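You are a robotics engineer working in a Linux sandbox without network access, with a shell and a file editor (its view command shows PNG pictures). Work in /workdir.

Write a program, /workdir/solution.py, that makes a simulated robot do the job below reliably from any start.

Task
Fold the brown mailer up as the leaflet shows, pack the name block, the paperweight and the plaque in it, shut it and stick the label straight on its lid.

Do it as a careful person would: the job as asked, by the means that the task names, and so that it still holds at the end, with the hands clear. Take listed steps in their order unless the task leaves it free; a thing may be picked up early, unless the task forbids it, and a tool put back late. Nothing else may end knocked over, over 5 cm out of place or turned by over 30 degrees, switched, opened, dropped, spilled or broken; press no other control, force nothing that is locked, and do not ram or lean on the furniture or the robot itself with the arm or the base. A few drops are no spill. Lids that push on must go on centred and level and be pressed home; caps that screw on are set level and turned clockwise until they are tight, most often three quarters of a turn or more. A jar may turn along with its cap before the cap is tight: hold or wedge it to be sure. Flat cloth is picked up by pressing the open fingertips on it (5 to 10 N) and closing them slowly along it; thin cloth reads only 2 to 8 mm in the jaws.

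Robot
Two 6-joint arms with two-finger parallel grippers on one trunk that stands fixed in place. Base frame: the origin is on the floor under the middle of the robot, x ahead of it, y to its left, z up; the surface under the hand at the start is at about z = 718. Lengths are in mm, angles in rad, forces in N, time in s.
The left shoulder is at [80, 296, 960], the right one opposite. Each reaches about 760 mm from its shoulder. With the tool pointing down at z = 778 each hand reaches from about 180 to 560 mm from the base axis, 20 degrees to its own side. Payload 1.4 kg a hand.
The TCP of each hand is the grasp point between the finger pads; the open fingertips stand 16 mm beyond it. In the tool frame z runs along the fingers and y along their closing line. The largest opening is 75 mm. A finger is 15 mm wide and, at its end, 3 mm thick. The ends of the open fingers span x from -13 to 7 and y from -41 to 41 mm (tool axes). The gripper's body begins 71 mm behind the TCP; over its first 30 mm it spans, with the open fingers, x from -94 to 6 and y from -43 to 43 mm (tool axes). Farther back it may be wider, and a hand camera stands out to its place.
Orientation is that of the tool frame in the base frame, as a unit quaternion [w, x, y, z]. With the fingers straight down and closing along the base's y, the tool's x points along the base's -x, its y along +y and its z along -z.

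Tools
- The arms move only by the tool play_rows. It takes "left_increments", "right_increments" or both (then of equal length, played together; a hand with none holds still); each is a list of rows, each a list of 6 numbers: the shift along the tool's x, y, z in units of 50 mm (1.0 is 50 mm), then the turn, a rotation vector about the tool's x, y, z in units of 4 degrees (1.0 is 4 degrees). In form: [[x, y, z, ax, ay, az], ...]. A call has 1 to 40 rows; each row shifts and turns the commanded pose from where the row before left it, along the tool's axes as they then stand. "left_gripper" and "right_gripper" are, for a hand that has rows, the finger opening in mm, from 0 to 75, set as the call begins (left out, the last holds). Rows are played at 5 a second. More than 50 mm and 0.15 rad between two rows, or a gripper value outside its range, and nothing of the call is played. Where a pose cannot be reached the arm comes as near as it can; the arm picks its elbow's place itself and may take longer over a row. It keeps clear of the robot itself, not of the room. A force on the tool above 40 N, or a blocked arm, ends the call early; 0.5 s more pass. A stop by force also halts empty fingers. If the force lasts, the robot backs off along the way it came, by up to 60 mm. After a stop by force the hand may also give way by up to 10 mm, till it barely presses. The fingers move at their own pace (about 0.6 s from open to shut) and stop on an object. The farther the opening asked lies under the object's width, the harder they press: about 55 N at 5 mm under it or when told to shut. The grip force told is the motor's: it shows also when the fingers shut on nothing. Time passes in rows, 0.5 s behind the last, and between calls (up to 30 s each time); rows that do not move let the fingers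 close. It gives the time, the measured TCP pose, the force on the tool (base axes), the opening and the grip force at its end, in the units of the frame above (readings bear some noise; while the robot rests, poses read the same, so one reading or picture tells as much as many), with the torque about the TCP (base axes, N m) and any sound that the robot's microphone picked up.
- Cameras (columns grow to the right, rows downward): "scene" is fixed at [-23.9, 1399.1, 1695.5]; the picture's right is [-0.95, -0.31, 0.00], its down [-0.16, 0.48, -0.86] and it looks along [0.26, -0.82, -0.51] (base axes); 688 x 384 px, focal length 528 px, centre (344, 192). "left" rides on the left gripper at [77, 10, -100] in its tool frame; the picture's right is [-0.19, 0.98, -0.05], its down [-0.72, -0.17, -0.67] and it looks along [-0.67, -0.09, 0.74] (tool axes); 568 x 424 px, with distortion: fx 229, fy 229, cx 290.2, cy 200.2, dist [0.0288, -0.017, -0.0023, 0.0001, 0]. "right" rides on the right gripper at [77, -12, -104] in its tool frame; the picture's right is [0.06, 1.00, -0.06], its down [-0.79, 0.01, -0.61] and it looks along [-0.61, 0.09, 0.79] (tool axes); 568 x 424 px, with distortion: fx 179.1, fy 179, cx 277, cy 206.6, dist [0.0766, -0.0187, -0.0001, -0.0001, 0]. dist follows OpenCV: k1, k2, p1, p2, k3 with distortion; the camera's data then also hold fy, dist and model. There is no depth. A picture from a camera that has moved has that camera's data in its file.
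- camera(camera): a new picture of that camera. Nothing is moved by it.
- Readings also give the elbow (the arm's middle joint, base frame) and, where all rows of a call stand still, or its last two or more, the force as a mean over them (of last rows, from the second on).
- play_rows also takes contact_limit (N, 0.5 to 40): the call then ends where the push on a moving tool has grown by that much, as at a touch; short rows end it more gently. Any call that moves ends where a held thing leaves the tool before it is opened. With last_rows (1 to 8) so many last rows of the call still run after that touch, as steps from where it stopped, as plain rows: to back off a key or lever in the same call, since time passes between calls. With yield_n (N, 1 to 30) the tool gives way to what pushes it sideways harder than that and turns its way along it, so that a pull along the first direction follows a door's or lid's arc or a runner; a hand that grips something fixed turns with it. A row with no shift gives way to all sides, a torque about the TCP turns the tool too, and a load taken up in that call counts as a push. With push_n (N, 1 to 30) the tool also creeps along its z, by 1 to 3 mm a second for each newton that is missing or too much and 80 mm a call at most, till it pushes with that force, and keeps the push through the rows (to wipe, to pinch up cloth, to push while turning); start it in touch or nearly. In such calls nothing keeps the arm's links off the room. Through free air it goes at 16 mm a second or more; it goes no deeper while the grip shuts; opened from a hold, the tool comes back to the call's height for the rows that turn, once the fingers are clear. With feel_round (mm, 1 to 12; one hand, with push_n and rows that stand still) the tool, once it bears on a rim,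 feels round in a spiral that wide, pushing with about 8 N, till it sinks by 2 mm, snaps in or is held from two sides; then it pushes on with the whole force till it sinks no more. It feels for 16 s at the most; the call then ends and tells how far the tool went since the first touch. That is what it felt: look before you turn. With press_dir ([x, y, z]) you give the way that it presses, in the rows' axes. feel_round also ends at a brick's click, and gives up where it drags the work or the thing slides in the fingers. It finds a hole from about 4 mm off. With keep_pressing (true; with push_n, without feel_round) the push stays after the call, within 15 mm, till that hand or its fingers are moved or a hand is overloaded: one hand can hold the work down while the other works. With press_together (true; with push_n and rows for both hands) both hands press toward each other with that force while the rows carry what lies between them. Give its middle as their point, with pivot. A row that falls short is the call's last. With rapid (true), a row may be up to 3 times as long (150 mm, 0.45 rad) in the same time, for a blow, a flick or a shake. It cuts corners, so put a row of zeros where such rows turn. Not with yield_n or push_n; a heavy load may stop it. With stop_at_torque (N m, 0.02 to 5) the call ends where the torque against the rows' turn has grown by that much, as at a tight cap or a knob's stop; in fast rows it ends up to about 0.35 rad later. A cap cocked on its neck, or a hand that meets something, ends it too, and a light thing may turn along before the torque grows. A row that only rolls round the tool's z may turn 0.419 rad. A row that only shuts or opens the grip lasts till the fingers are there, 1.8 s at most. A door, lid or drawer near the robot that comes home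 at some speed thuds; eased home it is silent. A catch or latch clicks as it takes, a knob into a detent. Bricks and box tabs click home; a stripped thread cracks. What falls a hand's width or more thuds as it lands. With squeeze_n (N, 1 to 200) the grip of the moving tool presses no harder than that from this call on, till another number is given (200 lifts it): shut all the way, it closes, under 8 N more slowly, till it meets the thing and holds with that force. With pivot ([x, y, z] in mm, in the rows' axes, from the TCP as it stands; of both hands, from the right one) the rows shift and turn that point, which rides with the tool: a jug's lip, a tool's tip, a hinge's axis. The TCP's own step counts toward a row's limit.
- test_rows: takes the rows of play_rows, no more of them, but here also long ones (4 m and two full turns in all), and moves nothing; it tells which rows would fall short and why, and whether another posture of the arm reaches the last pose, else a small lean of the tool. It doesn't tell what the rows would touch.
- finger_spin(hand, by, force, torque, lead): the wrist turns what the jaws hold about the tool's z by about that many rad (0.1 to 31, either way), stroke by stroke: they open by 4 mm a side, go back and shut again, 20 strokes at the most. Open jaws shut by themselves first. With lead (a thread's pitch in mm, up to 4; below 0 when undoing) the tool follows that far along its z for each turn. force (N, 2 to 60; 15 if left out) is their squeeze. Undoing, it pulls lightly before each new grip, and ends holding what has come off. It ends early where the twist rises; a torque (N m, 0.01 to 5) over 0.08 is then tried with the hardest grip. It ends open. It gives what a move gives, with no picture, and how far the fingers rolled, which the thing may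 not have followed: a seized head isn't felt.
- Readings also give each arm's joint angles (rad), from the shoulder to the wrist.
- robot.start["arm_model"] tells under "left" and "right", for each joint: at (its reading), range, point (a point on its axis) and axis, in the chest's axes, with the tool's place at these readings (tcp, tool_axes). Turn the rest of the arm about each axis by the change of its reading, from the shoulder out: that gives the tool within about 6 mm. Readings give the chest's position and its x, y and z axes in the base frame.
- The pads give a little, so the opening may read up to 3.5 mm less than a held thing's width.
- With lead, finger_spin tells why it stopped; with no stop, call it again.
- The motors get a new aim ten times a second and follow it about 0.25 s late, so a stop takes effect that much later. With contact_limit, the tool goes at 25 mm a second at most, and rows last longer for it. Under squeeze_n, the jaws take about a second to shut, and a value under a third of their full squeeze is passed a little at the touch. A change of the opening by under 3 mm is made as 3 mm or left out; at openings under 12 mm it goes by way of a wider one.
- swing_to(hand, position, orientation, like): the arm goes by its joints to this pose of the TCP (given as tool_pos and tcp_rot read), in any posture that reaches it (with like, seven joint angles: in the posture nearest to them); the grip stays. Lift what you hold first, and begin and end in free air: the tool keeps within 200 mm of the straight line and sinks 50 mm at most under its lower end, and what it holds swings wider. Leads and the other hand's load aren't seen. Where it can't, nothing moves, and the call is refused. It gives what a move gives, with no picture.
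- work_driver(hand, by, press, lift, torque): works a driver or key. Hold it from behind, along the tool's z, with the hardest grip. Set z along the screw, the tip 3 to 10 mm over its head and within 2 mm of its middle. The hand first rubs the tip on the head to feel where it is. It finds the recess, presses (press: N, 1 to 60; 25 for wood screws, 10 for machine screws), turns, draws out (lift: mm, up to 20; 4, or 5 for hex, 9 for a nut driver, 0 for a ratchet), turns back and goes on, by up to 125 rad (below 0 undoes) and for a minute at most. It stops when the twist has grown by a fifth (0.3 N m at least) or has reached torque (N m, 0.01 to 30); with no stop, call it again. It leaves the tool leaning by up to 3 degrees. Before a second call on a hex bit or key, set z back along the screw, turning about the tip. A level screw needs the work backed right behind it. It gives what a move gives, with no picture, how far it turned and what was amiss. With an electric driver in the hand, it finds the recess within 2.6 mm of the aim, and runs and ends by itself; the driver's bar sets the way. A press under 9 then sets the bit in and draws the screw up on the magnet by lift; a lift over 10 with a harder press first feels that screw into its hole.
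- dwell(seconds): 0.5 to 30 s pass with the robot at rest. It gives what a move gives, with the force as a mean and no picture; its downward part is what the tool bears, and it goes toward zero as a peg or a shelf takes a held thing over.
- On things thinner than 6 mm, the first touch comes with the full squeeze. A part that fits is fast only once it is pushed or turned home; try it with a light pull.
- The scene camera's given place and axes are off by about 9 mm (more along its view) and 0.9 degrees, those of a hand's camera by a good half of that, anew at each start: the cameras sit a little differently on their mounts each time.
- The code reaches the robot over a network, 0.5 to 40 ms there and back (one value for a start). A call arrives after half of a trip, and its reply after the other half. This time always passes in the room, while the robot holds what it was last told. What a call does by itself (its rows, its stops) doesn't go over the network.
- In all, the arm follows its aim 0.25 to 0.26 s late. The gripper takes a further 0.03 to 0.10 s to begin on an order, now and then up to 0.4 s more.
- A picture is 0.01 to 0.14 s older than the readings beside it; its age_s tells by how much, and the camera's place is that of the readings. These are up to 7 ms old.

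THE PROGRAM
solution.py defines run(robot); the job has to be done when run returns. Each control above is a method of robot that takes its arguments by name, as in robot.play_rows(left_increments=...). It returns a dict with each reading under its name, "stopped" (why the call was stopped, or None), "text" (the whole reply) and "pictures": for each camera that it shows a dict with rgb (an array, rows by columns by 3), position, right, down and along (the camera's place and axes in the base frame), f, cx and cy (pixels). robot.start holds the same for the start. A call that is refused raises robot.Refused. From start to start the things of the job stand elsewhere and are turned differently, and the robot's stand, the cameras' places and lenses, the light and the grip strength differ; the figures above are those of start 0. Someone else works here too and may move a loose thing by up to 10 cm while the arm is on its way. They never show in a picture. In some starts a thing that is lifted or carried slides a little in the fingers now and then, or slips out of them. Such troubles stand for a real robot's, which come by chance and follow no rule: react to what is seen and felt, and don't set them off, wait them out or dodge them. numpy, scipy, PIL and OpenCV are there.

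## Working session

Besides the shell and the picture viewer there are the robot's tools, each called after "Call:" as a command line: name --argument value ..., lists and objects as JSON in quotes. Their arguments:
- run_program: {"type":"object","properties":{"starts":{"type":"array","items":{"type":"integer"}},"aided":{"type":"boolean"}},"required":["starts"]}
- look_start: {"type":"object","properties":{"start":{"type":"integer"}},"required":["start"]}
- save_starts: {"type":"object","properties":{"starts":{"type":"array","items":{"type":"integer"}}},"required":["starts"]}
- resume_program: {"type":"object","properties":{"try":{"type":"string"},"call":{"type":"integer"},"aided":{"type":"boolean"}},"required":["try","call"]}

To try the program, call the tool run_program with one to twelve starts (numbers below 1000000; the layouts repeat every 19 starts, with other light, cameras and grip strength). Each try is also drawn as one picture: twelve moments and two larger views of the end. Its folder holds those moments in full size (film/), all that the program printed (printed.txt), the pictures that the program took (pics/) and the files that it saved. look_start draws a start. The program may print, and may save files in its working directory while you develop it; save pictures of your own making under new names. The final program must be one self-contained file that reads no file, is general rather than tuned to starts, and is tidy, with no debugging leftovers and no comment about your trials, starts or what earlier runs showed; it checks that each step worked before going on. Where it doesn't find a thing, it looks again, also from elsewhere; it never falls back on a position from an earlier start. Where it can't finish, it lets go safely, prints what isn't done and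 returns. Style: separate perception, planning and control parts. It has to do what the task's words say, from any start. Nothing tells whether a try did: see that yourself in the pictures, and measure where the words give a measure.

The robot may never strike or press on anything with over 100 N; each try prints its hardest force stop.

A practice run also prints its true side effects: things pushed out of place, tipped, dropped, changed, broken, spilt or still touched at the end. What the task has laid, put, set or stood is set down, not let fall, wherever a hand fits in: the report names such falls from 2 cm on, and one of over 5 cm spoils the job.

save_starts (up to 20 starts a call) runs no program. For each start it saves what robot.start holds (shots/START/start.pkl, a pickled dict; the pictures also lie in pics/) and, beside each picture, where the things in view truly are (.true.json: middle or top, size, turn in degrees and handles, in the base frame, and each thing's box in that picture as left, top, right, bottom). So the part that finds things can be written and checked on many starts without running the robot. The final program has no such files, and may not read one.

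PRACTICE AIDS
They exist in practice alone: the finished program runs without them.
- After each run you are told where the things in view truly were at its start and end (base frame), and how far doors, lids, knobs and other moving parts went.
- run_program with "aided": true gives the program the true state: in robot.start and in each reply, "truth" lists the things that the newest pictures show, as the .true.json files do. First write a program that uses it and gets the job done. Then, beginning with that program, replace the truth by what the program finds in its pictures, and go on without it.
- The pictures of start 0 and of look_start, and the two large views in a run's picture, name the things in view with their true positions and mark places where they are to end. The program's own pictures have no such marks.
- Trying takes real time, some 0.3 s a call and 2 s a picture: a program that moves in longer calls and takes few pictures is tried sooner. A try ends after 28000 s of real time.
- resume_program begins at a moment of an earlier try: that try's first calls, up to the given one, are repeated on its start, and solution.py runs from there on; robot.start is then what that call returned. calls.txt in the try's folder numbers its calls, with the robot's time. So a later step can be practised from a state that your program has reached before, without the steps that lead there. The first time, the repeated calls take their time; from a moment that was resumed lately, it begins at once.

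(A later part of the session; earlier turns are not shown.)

```bash
cd /workdir && cat src/hands.py src/job.py
```

```text
from motion import *

# ======================================================================================================
# Control: looking round, and working in a thing's frame
# ======================================================================================================

SURVEY_JOINTS = ((-.25, -.1, 1.85, 1.42), (-.25, -.25, 1.85, 1.15), (.7, -.25, 1.85, 1.15), (.45, .15, 1.55, 1.42),
                 (-.9, -.1, 1.85, 1.3), (.1, .3, 1.3, 1.2), (.9, .1, 1.6, 1.4), (-1.4, -.1, 1.85, 1.3))
TABLE_FRICTION, SOFTNESS = .58, .25
CAMERA_PLACE = np.array([77, 0, -102.])


def azimuth_to_shoulder(hand, point):
    return np.arctan2(*(SHOULDER[hand] - point)[1::-1]) / DEG


def aimed_at(target, distance, R, aim=22):
    """The pose in which a tool's camera has the target clear of the fingers."""
    return frame(R, target - R @ (CAMERA_PLACE + distance * turn(1, -aim * DEG)[:, 2]))


class Eyes:
    """Takes the hands' cameras to where they see what is needed."""

    def __init__(self, arms, scene):
        self.arms, self.scene, self.belief = arms, scene, scene.belief

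    def within_reach(self, hand, poses, berth=20):
        q, margin = inverse(hand, poses)
        arm = balls(hand, q, 75)
        return (margin > .12) & (clearance(*arm, self.scene.obstacles()) > berth) & (
            apart(arm, self.arms.balls(OTHER[hand])) > 15 + berth)

    def look_at(self, hand, target, distance, azimuth=None, lean=0):
        """A picture of the target, from as near to that side as the arm allows."""
        azimuth = azimuth_to_shoulder(hand, target) if azimuth is None else azimuth
        choices = sorted(product(range(-120, 121, 20), (0, 15, 30, 45), (0, -35, 35, -70, 70), (1, 1.25, 1.6)),
                         key=lambda c: abs(c[0]) + 1.5 * abs(c[1] - lean) + abs(c[2]) / 2 + 150 * c[3])
        poses = np.array([aimed_at(target, distance * farther, leaning(azimuth + swing, by, azimuth + swing + roll))
                          for swing, by, roll, farther in choices])
        possible = self.within_reach(hand, poses)
        if not possible.any():
            return None
        self.arms.travel(hand, poses[possible.argmax()], 75)
        return self.arms.view(hand)

    def look_round(self, postures):
        views = []
        for azimuth, *pitches in postures:
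            for hand in HANDS:
                self.arms.travel(hand, forward(hand, np.array([-SIDE[hand] * azimuth, *pitches, 0, 0]))[0], 75)
                views.append(self.arms.view(hand))
                self.belief.see_fingertips(views[-1])
        return views

    def survey(self):
        """Finds everything on the table."""
        views = []
        for postures, enough in ((SURVEY_JOINTS[:4], 1), (SURVEY_JOINTS[4:], .7), (SURVEY_JOINTS[2:6], 0)):
            views += self.look_round(postures)
            first = self.belief.discover_mailer(views[4:])
            if first is None:
                continue
            for view in reversed(views):
                if view is not first:
                    self.belief.refind_mailer(view, 50, 9)
            if self.scene.find_fixtures(views, enough):
                self.calibrate()
                self.scene.find_fixtures(views, 0)
                if all([self.scene.find_item(name, views) for name in ITEMS]):
                    return
        raise Setback('the mailer, the label or a thing to be packed is nowhere to be seen')

    def calibrate(self):
        """Learns the arms' errors from pictures of the flat blank in postures that differ widely."""
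        random, middle = np.random.default_rng(0), apply(self.belief.box, (0, 50, 0))
        for hand in HANDS:
            self.arms.park(OTHER[hand])
            home = azimuth_to_shoulder(hand, middle)
            poses = np.array([aimed_at(middle + random.normal(0, 40, 3) * [1, 1, 0], random.uniform(190, 280),
                                       leaning(*random.uniform((-80, 0, -90), (80, 50, 90)) + [home, 0, home]))
                              for _ in range(400)])
            poses = poses[self.within_reach(hand, poses, 45)]
            q = inverse(hand, poses)[0]
            chosen = [norm(q - q.mean(0)).argmin()]
            while len(chosen) < 6:
                chosen.append(norm(q[:, None] - q[chosen]).min(1).argmax())
            for i in sorted(chosen, key=lambda i: q[i, 5]):
                self.arms.travel(hand, poses[i], 75)
                view = self.arms.view(hand)
                self.belief.see_fingertips(view)
                self.belief.see_mailer(view)

    def glance(self, hand):
        return self.belief.see_mailer(self.arms.view(hand), reaches=(6, 3, 3))

    def inspect(self):
        """Measures the mailer's place and folds anew."""
        middle = apply(self.belief.box, (0, 40, 30))
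        views = [self.look_at(hand, middle, 260, 140 * SIDE[hand], 15) for hand in HANDS]
        return [view for view in views if view]

    def locate_item(self, name):
        """Finds an item anew: where it last was, or else anywhere."""
        for postures in (SURVEY_JOINTS[:4], SURVEY_JOINTS, ()):
            spot = level(self.scene.items[name], self.belief.table)[:3, 3]
            hand = min(HANDS, key=lambda hand: norm(SHOULDER[hand] - spot))
            self.arms.park(OTHER[hand])
            view = self.look_at(hand, spot, 240)
            if view and self.spot_item(name, view, 130) is not None:
                return
            self.scene.find_item(name, self.look_round(postures))
        raise Setback(f'the {name} is nowhere to be seen')

    def locate_label(self, hand):
        T = level(self.scene.feeder, self.belief.table + FEEDER_HEIGHT)
        for distance, swing in ((190, 0), (240, 50), (240, -50)):
            view = self.look_at(hand, T[:3, 3], distance, self.scene.feeder[2] - 90 + swing)
            if view:
                found, share = measure_label(self.belief, view, T, (10, 10, 4, 1, 1, 10))
                if share > .7:
                    self.scene.feeder = place_of(found)
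                    return
        raise Setback('there is no label on the feeder')

    def spot_item(self, name, view, reach):
        """An item's frame as seen from the hand's present posture, or None."""
        steps = np.arange(-reach, reach + 1, 8)
        if not self.scene.find_item(name, [view], self.scene.items[name][:2] + grid(steps, steps)):
            return None
        T, _ = measure_item(self.belief, view, ITEMS[name], self.scene.items[name])
        self.scene.items[name] = place_of(T)
        return T


class Hand:
    """One hand at work in a thing's frame, which a mirror of -1 turns left for right."""

    def __init__(self, eyes, name, mirror=1, partner=None, origin=None):
        self.eyes, self.arms, self.name, self.mirror, self.partner = eyes, eyes.arms, name, mirror, partner
        self.origin = eyes.belief.box if origin is None else origin
        self.angles = eyes.belief.angles if mirror > 0 else swap_sides(eyes.belief.angles)
        self.gripping = self.engaged = False
        self.earlier_clicks = self.arms.clicks

    def reach(self, key, gap=None):
        self.arms.travel(self.name, placed(key, self.origin, self.mirror).pose, gap)
        self.engaged = True

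    def look(self):
        self.eyes.glance(self.name)
        self.origin = self.eyes.belief.box

    def go(self, *keys, gap=None, braced=False, **options):
        """With braced, the partner takes up most of the sideways force."""
        stops = [{self.name: placed(key, self.origin, self.mirror)} for key in keys]
        if braced:
            holding = self.arms.goal[self.partner]
            for stop in stops:
                stop[self.partner] = Key(holding.pose, holding.force * Z - stop[self.name].force * [.7, .7, 0])
        if gap is not None:
            options[self.name + '_gripper'] = gap
            self.gripping &= gap == 0
        self.arms.play(stops or [{self.name: self.arms.goal[self.name]}], **options)

    def grip(self, squeeze, least, most):
        self.gripping = True
        self.go(gap=0, hold=5, squeeze_n=squeeze)
        self.expect(least <= self.arms.reading[self.name].gap <= most, 'the fingers missed their hold')

    def release(self, gap):
        self.arms.loads.pop(self.name, None)
        self.go(gap=gap, hold=3)

    def drag(self, path):
        """Takes the mailer along a path of places: carried if it is gripped, else slid under the fingers."""
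        held = self.arms.goal[self.name]
        poses = level(path, 2 * self.gripping) @ inv(level(path[0], 0)) @ held.pose
        tips = apply(poses, [fingertip(side * self.arms.reading[self.name].gap / 2) for side in (-1, 1)])
        friction = TABLE_FRICTION * -held.force[2] * unit(np.gradient(tips, axis=0)).mean(1)
        rise = 0
        for some in np.array_split(range(len(path)), len(path) // 5 + 1):
            self.arms.play([{self.name: Key(shift(0, 0, rise) @ poses[i], held.force + friction[i])} for i in some])
            rise += 0 if self.gripping else self.excess()

    def wait(self, seconds):
        self.arms.call('dwell', seconds=seconds)

    def heard_click(self):
        return self.arms.clicks > self.earlier_clicks

    def miss(self):
        """From where the fingertips should be to where they are."""
        return apply(self.arms.pose(self.name), fingertip()) - apply(self.arms.goal[self.name].pose, fingertip())

    def excess(self):
        """How much higher the hand should be, to press no harder than it is meant to."""
        return np.clip((self.arms.reading[self.name].force + self.arms.goal[self.name].force)[2] * SOFTNESS, -4, 4)

    def feel_height(self):
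        self.origin = shift(0, 0, self.excess()) @ self.origin

    @staticmethod
    def expect(condition, trouble):
        if not condition:
            raise Setback(trouble)

    def leave(self):
        if self.engaged:
            self.engaged = False
            T = self.arms.goal[self.name].pose
            self.arms.play([{self.name: Key(T)}])
            if self.gripping:
                self.release(min(self.arms.reading[self.name].gap + 20, 75))
            self.arms.play([{self.name: Key(shift(0, 0, up) @ T @ shift(0, 0, -back))}
                            for up, back in ((5, 0), (30, 5), (35, 30))], squeeze_n=200)


class ItemHand(Hand):
    """A hand on its way to a loose item."""

    def __init__(self, eyes, name, item, place):
        super().__init__(eyes, name, origin=level(place, eyes.belief.table))
        self.item, self.planned = item, place

    def look(self):
        seen = self.eyes.spot_item(self.item, self.arms.view(self.name), 32)
        self.expect(seen is not None, f'the {self.item} has gone')
        change = place_of(seen) - self.planned
        change[2] = wrap(change[2], 180) * (ITEMS[self.item].corner_count == 4)
        self.expect(norm(change) < 25, f'the {self.item} has moved')
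        self.origin = level(self.planned + change, seen[2, 3])


class LabelHand(Hand):
    """A hand on its way to the label feeder."""

    def __init__(self, eyes, name):
        super().__init__(eyes, name, origin=level(eyes.scene.feeder, eyes.belief.table + FEEDER_HEIGHT))

    def look(self):
        T, share = measure_label(self.eyes.belief, self.arms.view(self.name), self.origin, (10, 10, 4, 1, 1, 10))
        if share > .6:
            self.origin = level(place_of(T), T[2, 3])
from planner import *

# ======================================================================================================
# The job
# ======================================================================================================

MOST_TRIES, MOST_TURNS = 5, 16


class Job:
    def __init__(self, robot):
        self.belief = Belief()
        self.scene = Scene(self.belief)
        self.arms = Arms(robot, self.belief, self.scene.obstacles)
        self.eyes = Eyes(self.arms, self.scene)
        self.planner = Planner(self.scene)
        self.peelings, self.steps = {}, job_steps({})
        self.tried = Counter()

    def do(self):
        for hand in HANDS:
            self.arms.synchronise(hand)
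        self.eyes.survey()
        self.peelings = self.planner.peelings()
        self.steps = job_steps(self.peelings)
        while self.steps:
            self.complete(self.steps[0])
            del self.steps[0]

    def complete(self, step):
        self.tried.clear()
        trouble = 'it does not stay as it should'
        for _ in range(MOST_TURNS):
            tries = sum(self.tried[way] for way in step.ways)
            if self.achieved(step, tries):
                return
            if tries == MOST_TRIES:
                break
            try:
                self.advance(step)
            except Setback as setback:
                trouble = setback
                for hand in HANDS:
                    self.arms.synchronise(hand)
                self.eyes.inspect()
        raise Setback(f'could not {step.name}: {trouble}')

    def achieved(self, step, tries):
        if step.subject in HINGES:
            return self.belief.angles[step.subject] >= step.least * (1 - .02 * max(tries - 1, 0))
        return step.subject in self.scene.settled

    def advance(self, step):
        """Does a step, or else the first thing that has to be done before it."""
        way = self.planner.best_way(step.ways, self.tried)
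        if way is None:
            self.move_mailer()
        elif not self.clear_for(way, self.belief.state[PLACE][None], step.subject):
            if step.subject in ITEMS:
                self.pack(step)
            else:
                self.tried[way] += 1
                (self.stick_label if step.subject == 'label' else self.fold)(way, step)
        self.eyes.inspect()

    @contextmanager
    def hands_for(self, way):
        """The hands for a way's roles; at the end they let go and draw back, whatever has happened."""
        hands = [Hand(self.eyes, role.hand, role.mirror, OTHER[role.hand]) for role in way]
        self.arms.park(OTHER[way[-1].hand])
        with ExitStack() as leaving:
            for hand in reversed(hands):
                leaving.callback(hand.leave)
            yield hands

    def fold(self, way, step):
        with self.hands_for(way) as hands:
            for role, hand in zip(way[::-1], hands[::-1]):
                role.act(hand)
        self.belief.expect_folds(step.result)

    def move_mailer(self):
        number, role, path = self.planner.best_handle(self.planner.itinerary(self.steps)[0], self.tried)
        if not self.clear_for([role], path):
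            self.tried[number] += 1
            with self.hands_for([role]) as (hand,):
                role.act(hand)
                hand.drag(path)
                self.belief.reset(PLACE, path[-1], (30, 30, 15))

    def clear_for(self, way, path, but=None):
        """Puts the loose things aside that lie in the way. Tells whether there were any."""
        names = [name for name in self.planner.items_in_the_way(way, path) if name != but]
        if names:
            self.eyes.locate_item(names[0])
            self.put_aside(names[0], self.planner.itinerary(self.steps))
        return bool(names)

    def put_aside(self, wanted, paths, packers=None):
        """Puts an item out of the way; or, if its neighbours leave no room to get at it, one of them."""
        items = self.scene.items
        for name in sorted(items, key=lambda name: norm((items[name] - items[wanted])[:2])):
            plan = self.planner.best_parking(name, packers or [role for role, in packing_step(name).ways], paths)
            if plan:
                putter, old_place, new_place = plan
                self.carry(name, putter, old_place, level(new_place, self.belief.table))
                items[name] = new_place
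                return
            packers = None
        raise Setback(f'the {wanted} is out of reach')

    def pack(self, step):
        name, eases = step.subject, self.planner.way_eases(step.ways, self.belief.angles, self.belief.box[None])
        packers = [role for (role,), ease in zip(step.ways, eases) if ease > 0]
        self.eyes.locate_item(name)
        pick = self.planner.best_pick(name, packers)
        if pick is None:
            return self.put_aside(name, [self.belief.state[PLACE][None]], packers)
        self.tried[pick[:1]] += 1
        self.carry(name, *pick, self.belief.box)
        self.scene.settled.add(name)
        del self.scene.items[name]

    def carry(self, name, putter, place, destination):
        grasp, hand = putter.arguments[0], ItemHand(self.eyes, putter.hand, name, place)
        self.arms.park(OTHER[hand.name])
        try:
            pick_up(hand, grasp)
            self.arms.loads[hand.name] = apply(inv(grasp.key.pose), corners(ITEMS[name].size))
            self.scene.held, hand.origin = name, destination
            putter.act(hand)
        finally:
            self.scene.held = None
            self.arms.loads.clear()
            hand.leave()

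    def stick_label(self, way, _):
        pressing, laying = way
        with self.hands_for(way) as (presser, layer):
            self.eyes.locate_label(layer.name)
            self.peelings[layer.name, *laying.arguments[:2]].act(LabelHand(self.eyes, layer.name))
            self.arms.loads[layer.name] = apply(inv(label_key(-27, 0, 0, *laying.arguments[:2]).pose),
                                                corners(LABEL_SIZE))
            laying.act(layer)
            pressing.act(presser)
            self.arms.loads.clear()
            let_label_go(layer, *laying.arguments)
            layer.leave()
            self.arms.park(layer.name)
            presser.leave()
            smooth_label(presser, *pressing.arguments)
        self.scene.settled.add('label')


def run(robot):
    job = Job(robot)
    try:
        job.do()
    except Setback as setback:
        print(f'Stopped: {setback}. Not done: {", ".join(step.name for step in job.steps)}.')
    for hand in HANDS:
        with suppress(Setback):
            job.arms.park(hand)
```

```bash
cd /workdir && cat src/belief.py src/sight.py; cat tools/t_item.py tools/viz.py
```

```text
from sight import *

# ======================================================================================================
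# Perception: the errors of the arms, the mailer's place and its folds, in one Kalman filter
# ======================================================================================================

# For each arm: 6 joint offsets, 4 sags, shift and turn of its base, shift and turn of its camera.
ARM_MEAN = np.r_[np.zeros(6), .03, .15, .4, .6, np.zeros(12)]
ARM_SPREAD = np.r_[.7, 1, 1, 1.7, 1.7, 1.7, .05, .1, .2, .3, 5, 5, 5, .8, 1, .5, 4.5, 4.5, 5.5, .6, .6, .6]
JITTER_SPREAD = np.r_[.35, .35, .35, .12, .12, .12]
ARM = {'left': np.arange(16), 'right': np.arange(22, 38)}
MOUNT = {'left': np.arange(16, 22), 'right': np.arange(38, 44)}
BOX, FOLDS, JITTER, STATES = np.arange(44, 50), np.arange(50, 66), np.arange(66, 72), 72
PLACE = BOX[[0, 1, 5]]
TWIST_UNITS = np.array([1, 1, 1, DEG, DEG, DEG])
LINK_WEIGHTS = 9.8e-3 * np.array([1.3, 1, .4, .35, .7])
TABLE_HEIGHT = 720


def error_twists(hand, q):
    """How each error of an arm moves its tool."""
    T, places, joint_axes = forward(hand, q)
    masses = np.array([places[1:3].mean(0), places[2:4].mean(0), *places[4:], apply(T, [-44, 0, -110])])
    sag = [np.cross(LINK_WEIGHTS[j - 1:] @ (masses[j - 1:] - places[j]), -Z) @ joint_axes[j]
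           for j in range(1, 5)]
    joints = np.c_[np.cross(joint_axes, T[:3, 3] - places), joint_axes] * DEG
    base = np.c_[np.cross(np.eye(3), T[:3, 3] - places[0]), np.eye(3)] * DEG
    return np.vstack([joints, joints[1:5] * np.c_[sag], np.eye(3, 6), base])


Outline = namedtuple('Outline', 'panel point pixel normal width on_card')


def outline(view, camera, frames):
    """The mailer's edges as a camera should see them."""
    eye = camera[:3, 3]
    cut = EDGE_BEYOND < 0
    panel, point, normal = EDGE_PANEL[cut], EDGE_POINT[cut], EDGE_NORMAL[cut]
    facing = np.sign(dot(eye - folded(frames, panel, point), frames[panel, :3, 2]))[:, None] * Z
    point = point + HALF_CARD * facing
    pixel, ahead, beyond, below = (view.project(camera, folded(frames, panel, point + offset))
                                   for offset in (0, np.cross(Z, normal), normal, -2 * HALF_CARD * facing))
    across = square_to(ahead - pixel, beyond - pixel)
    depth = np.min([card_depth(frames, eye, folded(frames, panel, point + out * normal), panel)
                    for out in (4, 7)], 0)
    shown = view.contains(pixel) & (depth > 1.02)
    width = np.maximum(dot(below - pixel, across), 0)
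    return Outline(*(a[shown] for a in (panel, point, pixel, across, width, depth < 9)))


class Belief:
    def __init__(self):
        self.state = np.r_[ARM_MEAN, ARM_MEAN, 0, 0, TABLE_HEIGHT, np.zeros(25)]
        self.covariance = np.diag(np.r_[ARM_SPREAD, ARM_SPREAD, 50, 50, 8, .01, .01, 20, [.01] * 22] ** 2)

    def reset(self, which, value, spread):
        self.state[which] = value
        self.covariance[which, :] = self.covariance[:, which] = 0
        self.covariance[which, which] = np.square(spread)

    def doubt(self, which, spread):
        self.covariance[which, which] += np.square(spread)

    def expect_folds(self, angles):
        for name, angle in angles.items():
            self.reset([FOLDS[HINGES.index(name)]], angle, 20)

    @property
    def box(self):
        x, y, z, roll, pitch, yaw = self.state[BOX]
        return frame(rot([roll * DEG, pitch * DEG, 0]) @ turn(2, yaw * DEG), (x, y, z))

    @property
    def angles(self):
        return dict(zip(HINGES, self.state[FOLDS]))

    @property
    def table(self):
        return self.state[BOX[2]] - HALF_CARD

    def tool(self, reading):
        """Where the tool truly is."""
        return nudged(reading.pose, self.state[ARM[reading.hand]] @ error_twists(reading.hand, reading.joints))

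    def joints_for(self, hand, T):
        """The joint readings at which the tool truly is at T."""
        q = inverse(hand, T)[0]
        for _ in range(2):
            q = inverse(hand, nudged(T, -self.state[ARM[hand]] @ error_twists(hand, q)))[0]
        return q

    def joint_errors(self, hand):
        """About how far the true joint angles lie from their readings, close before the trunk."""
        q = np.array([-.5 * SIDE[hand], .5, 2.2, .3, 0, 0])
        return q - self.joints_for(hand, forward(hand, q)[0])

    def mount(self, view):
        return nudged(view.mount, self.state[MOUNT[view.hand]] * TWIST_UNITS)

    def camera(self, view):
        return nudged(self.tool(view.reading), self.state[JITTER] * TWIST_UNITS) @ self.mount(view)

    def see_fingertips(self, view):
        for side in (-1, 1):
            pixel = find_fingertip(view, self.mount(view), side)
            if pixel is None:
                continue
            tip = np.array([5.1, side * (view.reading.gap / 2 + 1.7), 15.7])
            expected = view.project(self.mount(view), tip)
            H = np.zeros((2, STATES))
            H[:, MOUNT[view.hand]] = np.transpose([view.project(nudged(self.mount(view), step), tip) - expected
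                                                   for step in np.diag(TWIST_UNITS) / 10]) * 10
            weight = np.linalg.inv(H @ self.covariance @ H.T + .25 * np.eye(2))
            if (pixel - expected) @ weight @ (pixel - expected) < 20:
                gain = self.covariance @ H.T @ weight
                self.state += gain @ (pixel - expected)
                self.covariance -= gain @ H @ self.covariance

    def sensitivity(self, view, frames, panels, points, slopes):
        """How the state moves points of the mailer in a picture, given their slopes in px/mm."""
        tool, eye = self.tool(view.reading), self.camera(view)[:3, 3]
        H = np.zeros((len(points), STATES))
        by_tool = -np.c_[slopes, np.cross(points - tool[:3, 3], slopes)]
        H[:, ARM[view.hand]] = by_tool @ error_twists(view.hand, view.reading.joints).T
        H[:, MOUNT[view.hand]] = -np.c_[slopes @ tool[:3, :3],
                                        np.cross(points - eye, slopes) @ tool[:3, :3] * DEG]
        H[:, JITTER] = by_tool * TWIST_UNITS
        H[:, BOX] = np.c_[slopes, np.cross(points - self.box[:3, 3], slopes) * DEG]
        for i, (hinge, T) in enumerate(zip(HINGES, frames[1:])):
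            levers = np.cross(points - apply(T, PANELS[hinge].hinge), slopes)
            H[:, FOLDS[i]] = MOVED_BY[panels, i] * (levers @ T[:3, :3] @ np.cross(PANELS[hinge].outward, Z)) * DEG
        return H

    def see_mailer(self, view, guess=None, reaches=(12, 6, 3, 3), least=25):
        """Fits the state to the mailer's edges in a picture. Gives the number of edges that agree."""
        self.reset(JITTER, 0, JITTER_SPREAD)
        prior, certainty = self.state.copy(), np.linalg.inv(self.covariance)
        if guess is not None:
            self.state[PLACE] = guess
        agreeing = 0
        for reach in reaches:
            edges = outline(view, self.camera(view), panel_frames(self.box, self.angles))
            agreeing = 0
            if len(edges.panel) < least:
                break
            offsets, misfit, near, far = find_edges(view, edges.pixel, edges.normal, edges.width, reach)
            allowed = (warmth(near) - warmth(far) > .2) & ~is_dark(near) & ~is_dark(far) & ~edges.on_card[:, None]
            offset, found = best_edges(offsets, misfit, allowed & (far.mean(-1) > near.mean(-1) - .9))
            if found.sum() < least:
                break
            panels, points, normals = edges.panel[found], edges.point[found], edges.normal[found]
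            targets = edges.pixel[found] + normals * offset[found, None]
            for scale in np.maximum(.7, reach * .5 * .7 ** np.arange(6)):
                camera, frames = self.camera(view), panel_frames(self.box, self.angles)
                world = folded(frames, panels, points)
                pixels = view.project(camera, world)
                errors = dot(pixels - targets, normals)
                slopes = np.transpose([dot(view.project(camera, world + axis / 10) - pixels, normals) * 10
                                       for axis in (X, Y, Z)])
                H = self.sensitivity(view, frames, panels, world, slopes)
                weighted = H.T / (.6 * (1 + (errors / scale) ** 2)) ** 2
                information = certainty + weighted @ H
                self.state -= np.linalg.solve(information, weighted @ errors + certainty @ (self.state - prior))
            agreeing = int((abs(errors) < 1).sum()) if (abs(errors) < 1).mean() > .6 else 0
        if agreeing < least:
            self.state = prior
            return 0
        self.covariance = np.linalg.inv(information)
        self.reset(JITTER, 0, JITTER_SPREAD)
        return agreeing

    def seek_mailer(self, view, places):
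        """The one of these places (x, y, yaw) at which the mailer's shape suits the picture best."""
        camera, frames = self.camera(view), panel_frames(np.eye(4), self.angles)
        panels = EDGE_PANEL[EDGE_BEYOND < 0][::3]
        beside = folded(frames, panels, (EDGE_POINT + 16 * EDGE_NORMAL)[EDGE_BEYOND < 0][::3])
        beside = beside[card_depth(frames, apply(inv(self.box), camera[:3, 3]), beside, panels) == 9]
        on = folded(frames, FACE_PANEL, FACE_POINT)[::7]
        card = cv2.GaussianBlur(view.card, (0, 0), 3)

        def share(points, some):
            return sample(card, view.project(camera, apply(level(some, self.box[2, 3]), points))).mean(1)

        places = places.reshape(-1, 3)
        scores = np.concatenate([share(on, some) - share(beside, some) / 2
                                 for some in np.array_split(places, len(places) // 2000 + 1)])
        return places[scores.argmax()], scores.max()

    def refind_mailer(self, view, reach, swing):
        best = self.state[PLACE]
        for span, turning in ((reach, swing), (reach / 4, swing / 3)):
            steps = np.linspace(-span, span, 11)
            best, _ = self.seek_mailer(view, best + grid(steps, steps, np.linspace(-turning, turning, 7)))
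        return self.see_mailer(view, best)

    def discover_mailer(self, views):
        """Finds the flat blank anywhere on the table."""
        places = grid(np.arange(160, 660, 25), np.arange(-400, 401, 25), np.arange(-180, 180, 10))
        found = [(*self.seek_mailer(view, places), view) for view in views]
        for place, _, view in sorted(found, key=lambda entry: -entry[1]):
            self.reset(PLACE, place, (60, 60, 20))
            if self.refind_mailer(view, 30, 9) > 90:
                return view
        return None
from mailer import *

# ======================================================================================================
# Perception: single pictures
# ======================================================================================================


def linear(rgb):
    """Undoes, roughly, the way in which the cameras compress bright colours."""
    return -np.log(1 - (np.clip(rgb, 0, 255) + 6) / 296)


def warmth(tone):
    return tone[..., 0] - tone[..., 2]


def is_card(tone):
    return (warmth(tone) > np.interp(tone[..., 0], [-1.5, -.5], [.6, .36])) & (tone[..., 0] > -2.8)


def is_dark(tone):
    return (tone.mean(-1) < -1.3) & ~is_card(tone)


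class View:
    """A hand camera's picture; a colour's tone is its logarithm relative to the table's colour."""

    def __init__(self, picture, reading):
        self.reading, self.hand = reading, reading.hand
        self.rgb = np.asarray(picture['rgb'], np.float32)
        self.focal = np.array([picture['f'], picture.get('fy', picture['f'])])
        self.centre = np.array([picture['cx'], picture['cy']])
        self.distortion = np.array(picture.get('dist', np.zeros(5)), float)
        R = Rotation.from_matrix(np.column_stack([picture[k] for k in ('right', 'down', 'along')]))
        self.mount = inv(reading.pose) @ frame(R.as_matrix(), picture['position'])
        smooth = cv2.GaussianBlur(self.rgb, (0, 0), .8)
        self.white = linear(np.median(smooth[smooth[..., 2] >= np.percentile(smooth[..., 2], 88)], 0))
        self.tone = self.tone_of(smooth)
        self.card = np.where(is_card(self.tone), 1, np.where(is_dark(self.tone), 0, -1)).astype(np.float32)

    def tone_of(self, rgb):
        return np.log(linear(rgb) / self.white)

    def project(self, camera, points):
        local = apply(inv(camera), points)
        x, y = (local[..., i] / np.maximum(local[..., 2], 1e-3) for i in (0, 1))
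        k1, k2, p1, p2, k3 = self.distortion
        r2 = np.minimum(x * x + y * y, 3.2)
        radial = 1 + r2 * (k1 + r2 * (k2 + r2 * k3))
        bent = np.stack([x * radial + 2 * p1 * x * y + p2 * (r2 + 2 * x * x),
                         y * radial + 2 * p2 * x * y + p1 * (r2 + 2 * y * y)], -1)
        return np.where(r2[..., None] < 3.2, bent * self.focal + self.centre, -1e3)

    def contains(self, pixels, border=6):
        return ((pixels > border) & (pixels < np.array(self.rgb.shape[1::-1]) - 1 - border)).all(-1)


def sample(image, pixels, outside=0):
    """An image's values at a two-dimensional array of places (column, row)."""
    return cv2.remap(image, pixels.astype(np.float32), None, cv2.INTER_LINEAR, borderValue=(outside,) * 3)


def square_to(along, outward):
    """Unit vectors in a picture, at right angles to the first ones and on the side of the second."""
    across = unit(along)[:, ::-1] * [1, -1]
    return across * np.sign(dot(outward, across))[:, None]


def find_edges(view, pixels, normals, widths, reach, half=4):
    """Seeks along each normal for a face, a darker cut side of the given width, and a background.

    Gives the offsets tried, the misfit at each, and the tones on the near and the far side."""
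    steps = np.arange(-reach - half, reach + half + .01, .5)
    line = pixels[:, None] + normals[:, None] * (steps[:, None] + widths[:, None, None] / 2)
    along = (normals[:, ::-1] * [-1, 1])[:, None]
    profile = np.mean([sample(view.rgb, line + k * along) for k in (-1, 0, 1)], 0)
    x = np.linspace(-half, half, 4 * half + 1) + widths[:, None] / 2
    face, beyond = special.ndtr(-x), special.ndtr(x - widths[:, None])
    basis = np.stack([face + .4 * (1 - face - beyond), beyond], 1)
    windows = np.lib.stride_tricks.sliding_window_view(profile, 4 * half + 1, 1)
    colours = windows @ np.linalg.pinv(basis)[:, None]
    misfit = (((windows - colours @ basis[:, None]) ** 2).mean((2, 3)) + 2) / (windows.var(3).mean(2) + 2)
    return steps[2 * half:-2 * half], misfit, view.tone_of(colours[..., 0]), view.tone_of(colours[..., 1])


def best_edges(offsets, misfit, allowed):
    """The offset of the best allowed edge on each line, and whether it is a clear one."""
    best = np.where(allowed, misfit, 9).argmin(1)
    lines, inner = np.arange(len(best)), np.clip(best, 1, len(offsets) - 2)
    before, here, after = (misfit[lines, inner + k] for k in (-1, 0, 1))
    between = np.clip(.5 * (before - after) / np.maximum(before - 2 * here + after, 1e-9), -1, 1)
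    return offsets[inner] + between / 2, (best == inner) & allowed[lines, best] & (here < .3)


def find_fingertip(view, mount, side):
    """The pixel of a finger's end, where it stands out against a bright ground."""
    sheet = grid([5], np.arange(-22, 22, .25) + side * (view.reading.gap / 2 + 1), np.arange(-12, 36, .25))
    sheet = sheet[0].swapaxes(0, 1)
    grey = cv2.GaussianBlur(sample(view.rgb, view.project(mount, sheet)).mean(-1), (0, 0), 1)
    dark = np.percentile(grey[:40], 5)
    ground = cv2.morphologyEx(cv2.GaussianBlur(grey, (0, 0), 3), cv2.MORPH_CLOSE, np.ones((1, 101)))
    parts = ndimage.label(grey < (dark + ground) / 2)[0]
    if np.percentile(ground[60:], 10) < dark + 45 or not parts[20].any():
        return None
    finger = parts == np.bincount(parts[20][parts[20] > 0]).argmax()
    end = np.flatnonzero(finger.sum(1) >= 3).max(initial=0)
    if not 40 < end < len(grey) - 8 or not 8 < finger[end - 12].sum() < 36:
        return None
    rows = np.arange(end - 20, end - 3)
    middle = np.polyfit(rows, [sheet[row, finger[row], 1].mean() for row in rows], 1)
    return view.project(mount, np.array([5, np.polyval(middle, end), sheet[end, 0, 2]]))


def card_depth(frames, eye, points, own):
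    """Where the rays to the points first meet another panel, as a share of the way (9: nowhere)."""
    to_panels = np.linalg.inv(frames)
    start = apply(to_panels, [eye])
    rays = apply(to_panels, points) - start
    share = -start[..., 2] / (rays[..., 2] + 1e-9)
    numbers = np.arange(len(NAMES))[:, None]
    hits = (share > 0) & (panel_at(start + rays * share[..., None]) == numbers) & (numbers != own)
    return np.where(hits, share, 9).min(0)
import sys,re; sys.path.insert(0,'/workdir/tools')
from t_plan import *
for run in sys.argv[1:]:
  for d in sorted(glob.glob(f'/workdir/runs/{run}*')):
    f=sorted(glob.glob(d+'/at*.pkl'))[0]; G=pickle.load(open(f,'rb'))[5]['G']; o=d[-11:]
    for l in open(d+'/log.txt'):
        m=re.match(r'spot (\d+) ([a-z ]+) .*?(\[[-\d,]+\]) e',l)
        if not m: continue
        v=load(f'{d}/obs/{int(m[1]):04d}.pkl'); n=m[2]; sc=Scene(v.b); tp=place_of(G@true_frame(v.truth[n])); st=np.arange(-32,33,8)
        if not sc.find_item(n,[v],tp[:2]+grid(st,st)): o+=f' {m[1]}{n[:2]} none'; continue
        T,s=measure_item(v.b,v,ITEMS[n],sc.items[n]); e=place_of(T)-tp; e[2]=wrap(e[2],180)*(n!='paperweight'); o+=f' {m[1]}{n[:2]}{I([*e,T[2,3]-v.b.table])}{s:.1f}'.replace(', ',',')
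    print(o)
import sys,pickle,glob,time,json; sys.path.insert(0,'/workdir/src')
from belief import *
np.set_printoptions(precision=1,suppress=True,linewidth=200)
def layout(i):
    T={}
    for f in glob.glob(f'/workdir/shots/{i}/**/*.true.json',recursive=True):
        d=json.load(open(f)); d=d if isinstance(d,list) else d.get('things',d)
        for t in d: T[t['name']]=t
    return T
def draw(b,v,k=1.,text='',all=False):
    im=cv2.resize(v.rgb.astype(np.uint8),None,fx=k,fy=k,interpolation=cv2.INTER_CUBIC)
    e=outline(v,b.camera(v),panel_frames(b.box,b.angles))
    for p,o in zip(e.pixel,e.on_card): 
        x,y=np.round((p+.5)*k-.5).astype(int); im[y:y+2,x:x+2]=(255,0,0) if o else (0,0,255)
    im=np.ascontiguousarray(im[::-1,::-1]); cv2.putText(im,text,(3,16),0,.55,(255,0,0),2); return im
def sheet(ims,cols,name='a'):
    h=max(i.shape[0] for i in ims); w=max(i.shape[1] for i in ims); rows=-(-len(ims)//cols); o=np.zeros((rows*h,cols*w,3),np.uint8)
    for k,i in enumerate(ims): o[k//cols*h:k//cols*h+i.shape[0],k%cols*w:k%cols*w+i.shape[1]]=i
    cv2.imwrite(f'/workdir/v/{name}.png',o[...,::-1])
def load(f):
    h,p,r,st,truth,fresh,tag=pickle.load(open(f,'rb')); p['rgb']=cv2.imdecode(p['rgb'],1); v=View(p,Reading(r,h)); b=Belief()
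    if st: b.state,b.covariance=st[0].copy(),st[1].copy()
    v.b,v.truth,v.fresh,v.tag,v.n,v.r=b,truth,fresh,tag,int(f[-8:-4]),r; return v
def obs(run): return sorted(glob.glob(f'/workdir/runs/{run}/obs/*.pkl'))
SURVEYS=[d.split('/')[-1] for d in sorted(glob.glob('/workdir/runs/08[01]_start*'))]
def true_frame(t): return level([*t['centre'][:2],t['yaw']],t['centre'][2])
def gauge(b,truth): return b.box@inv(true_frame(truth['brown mailer']))
```

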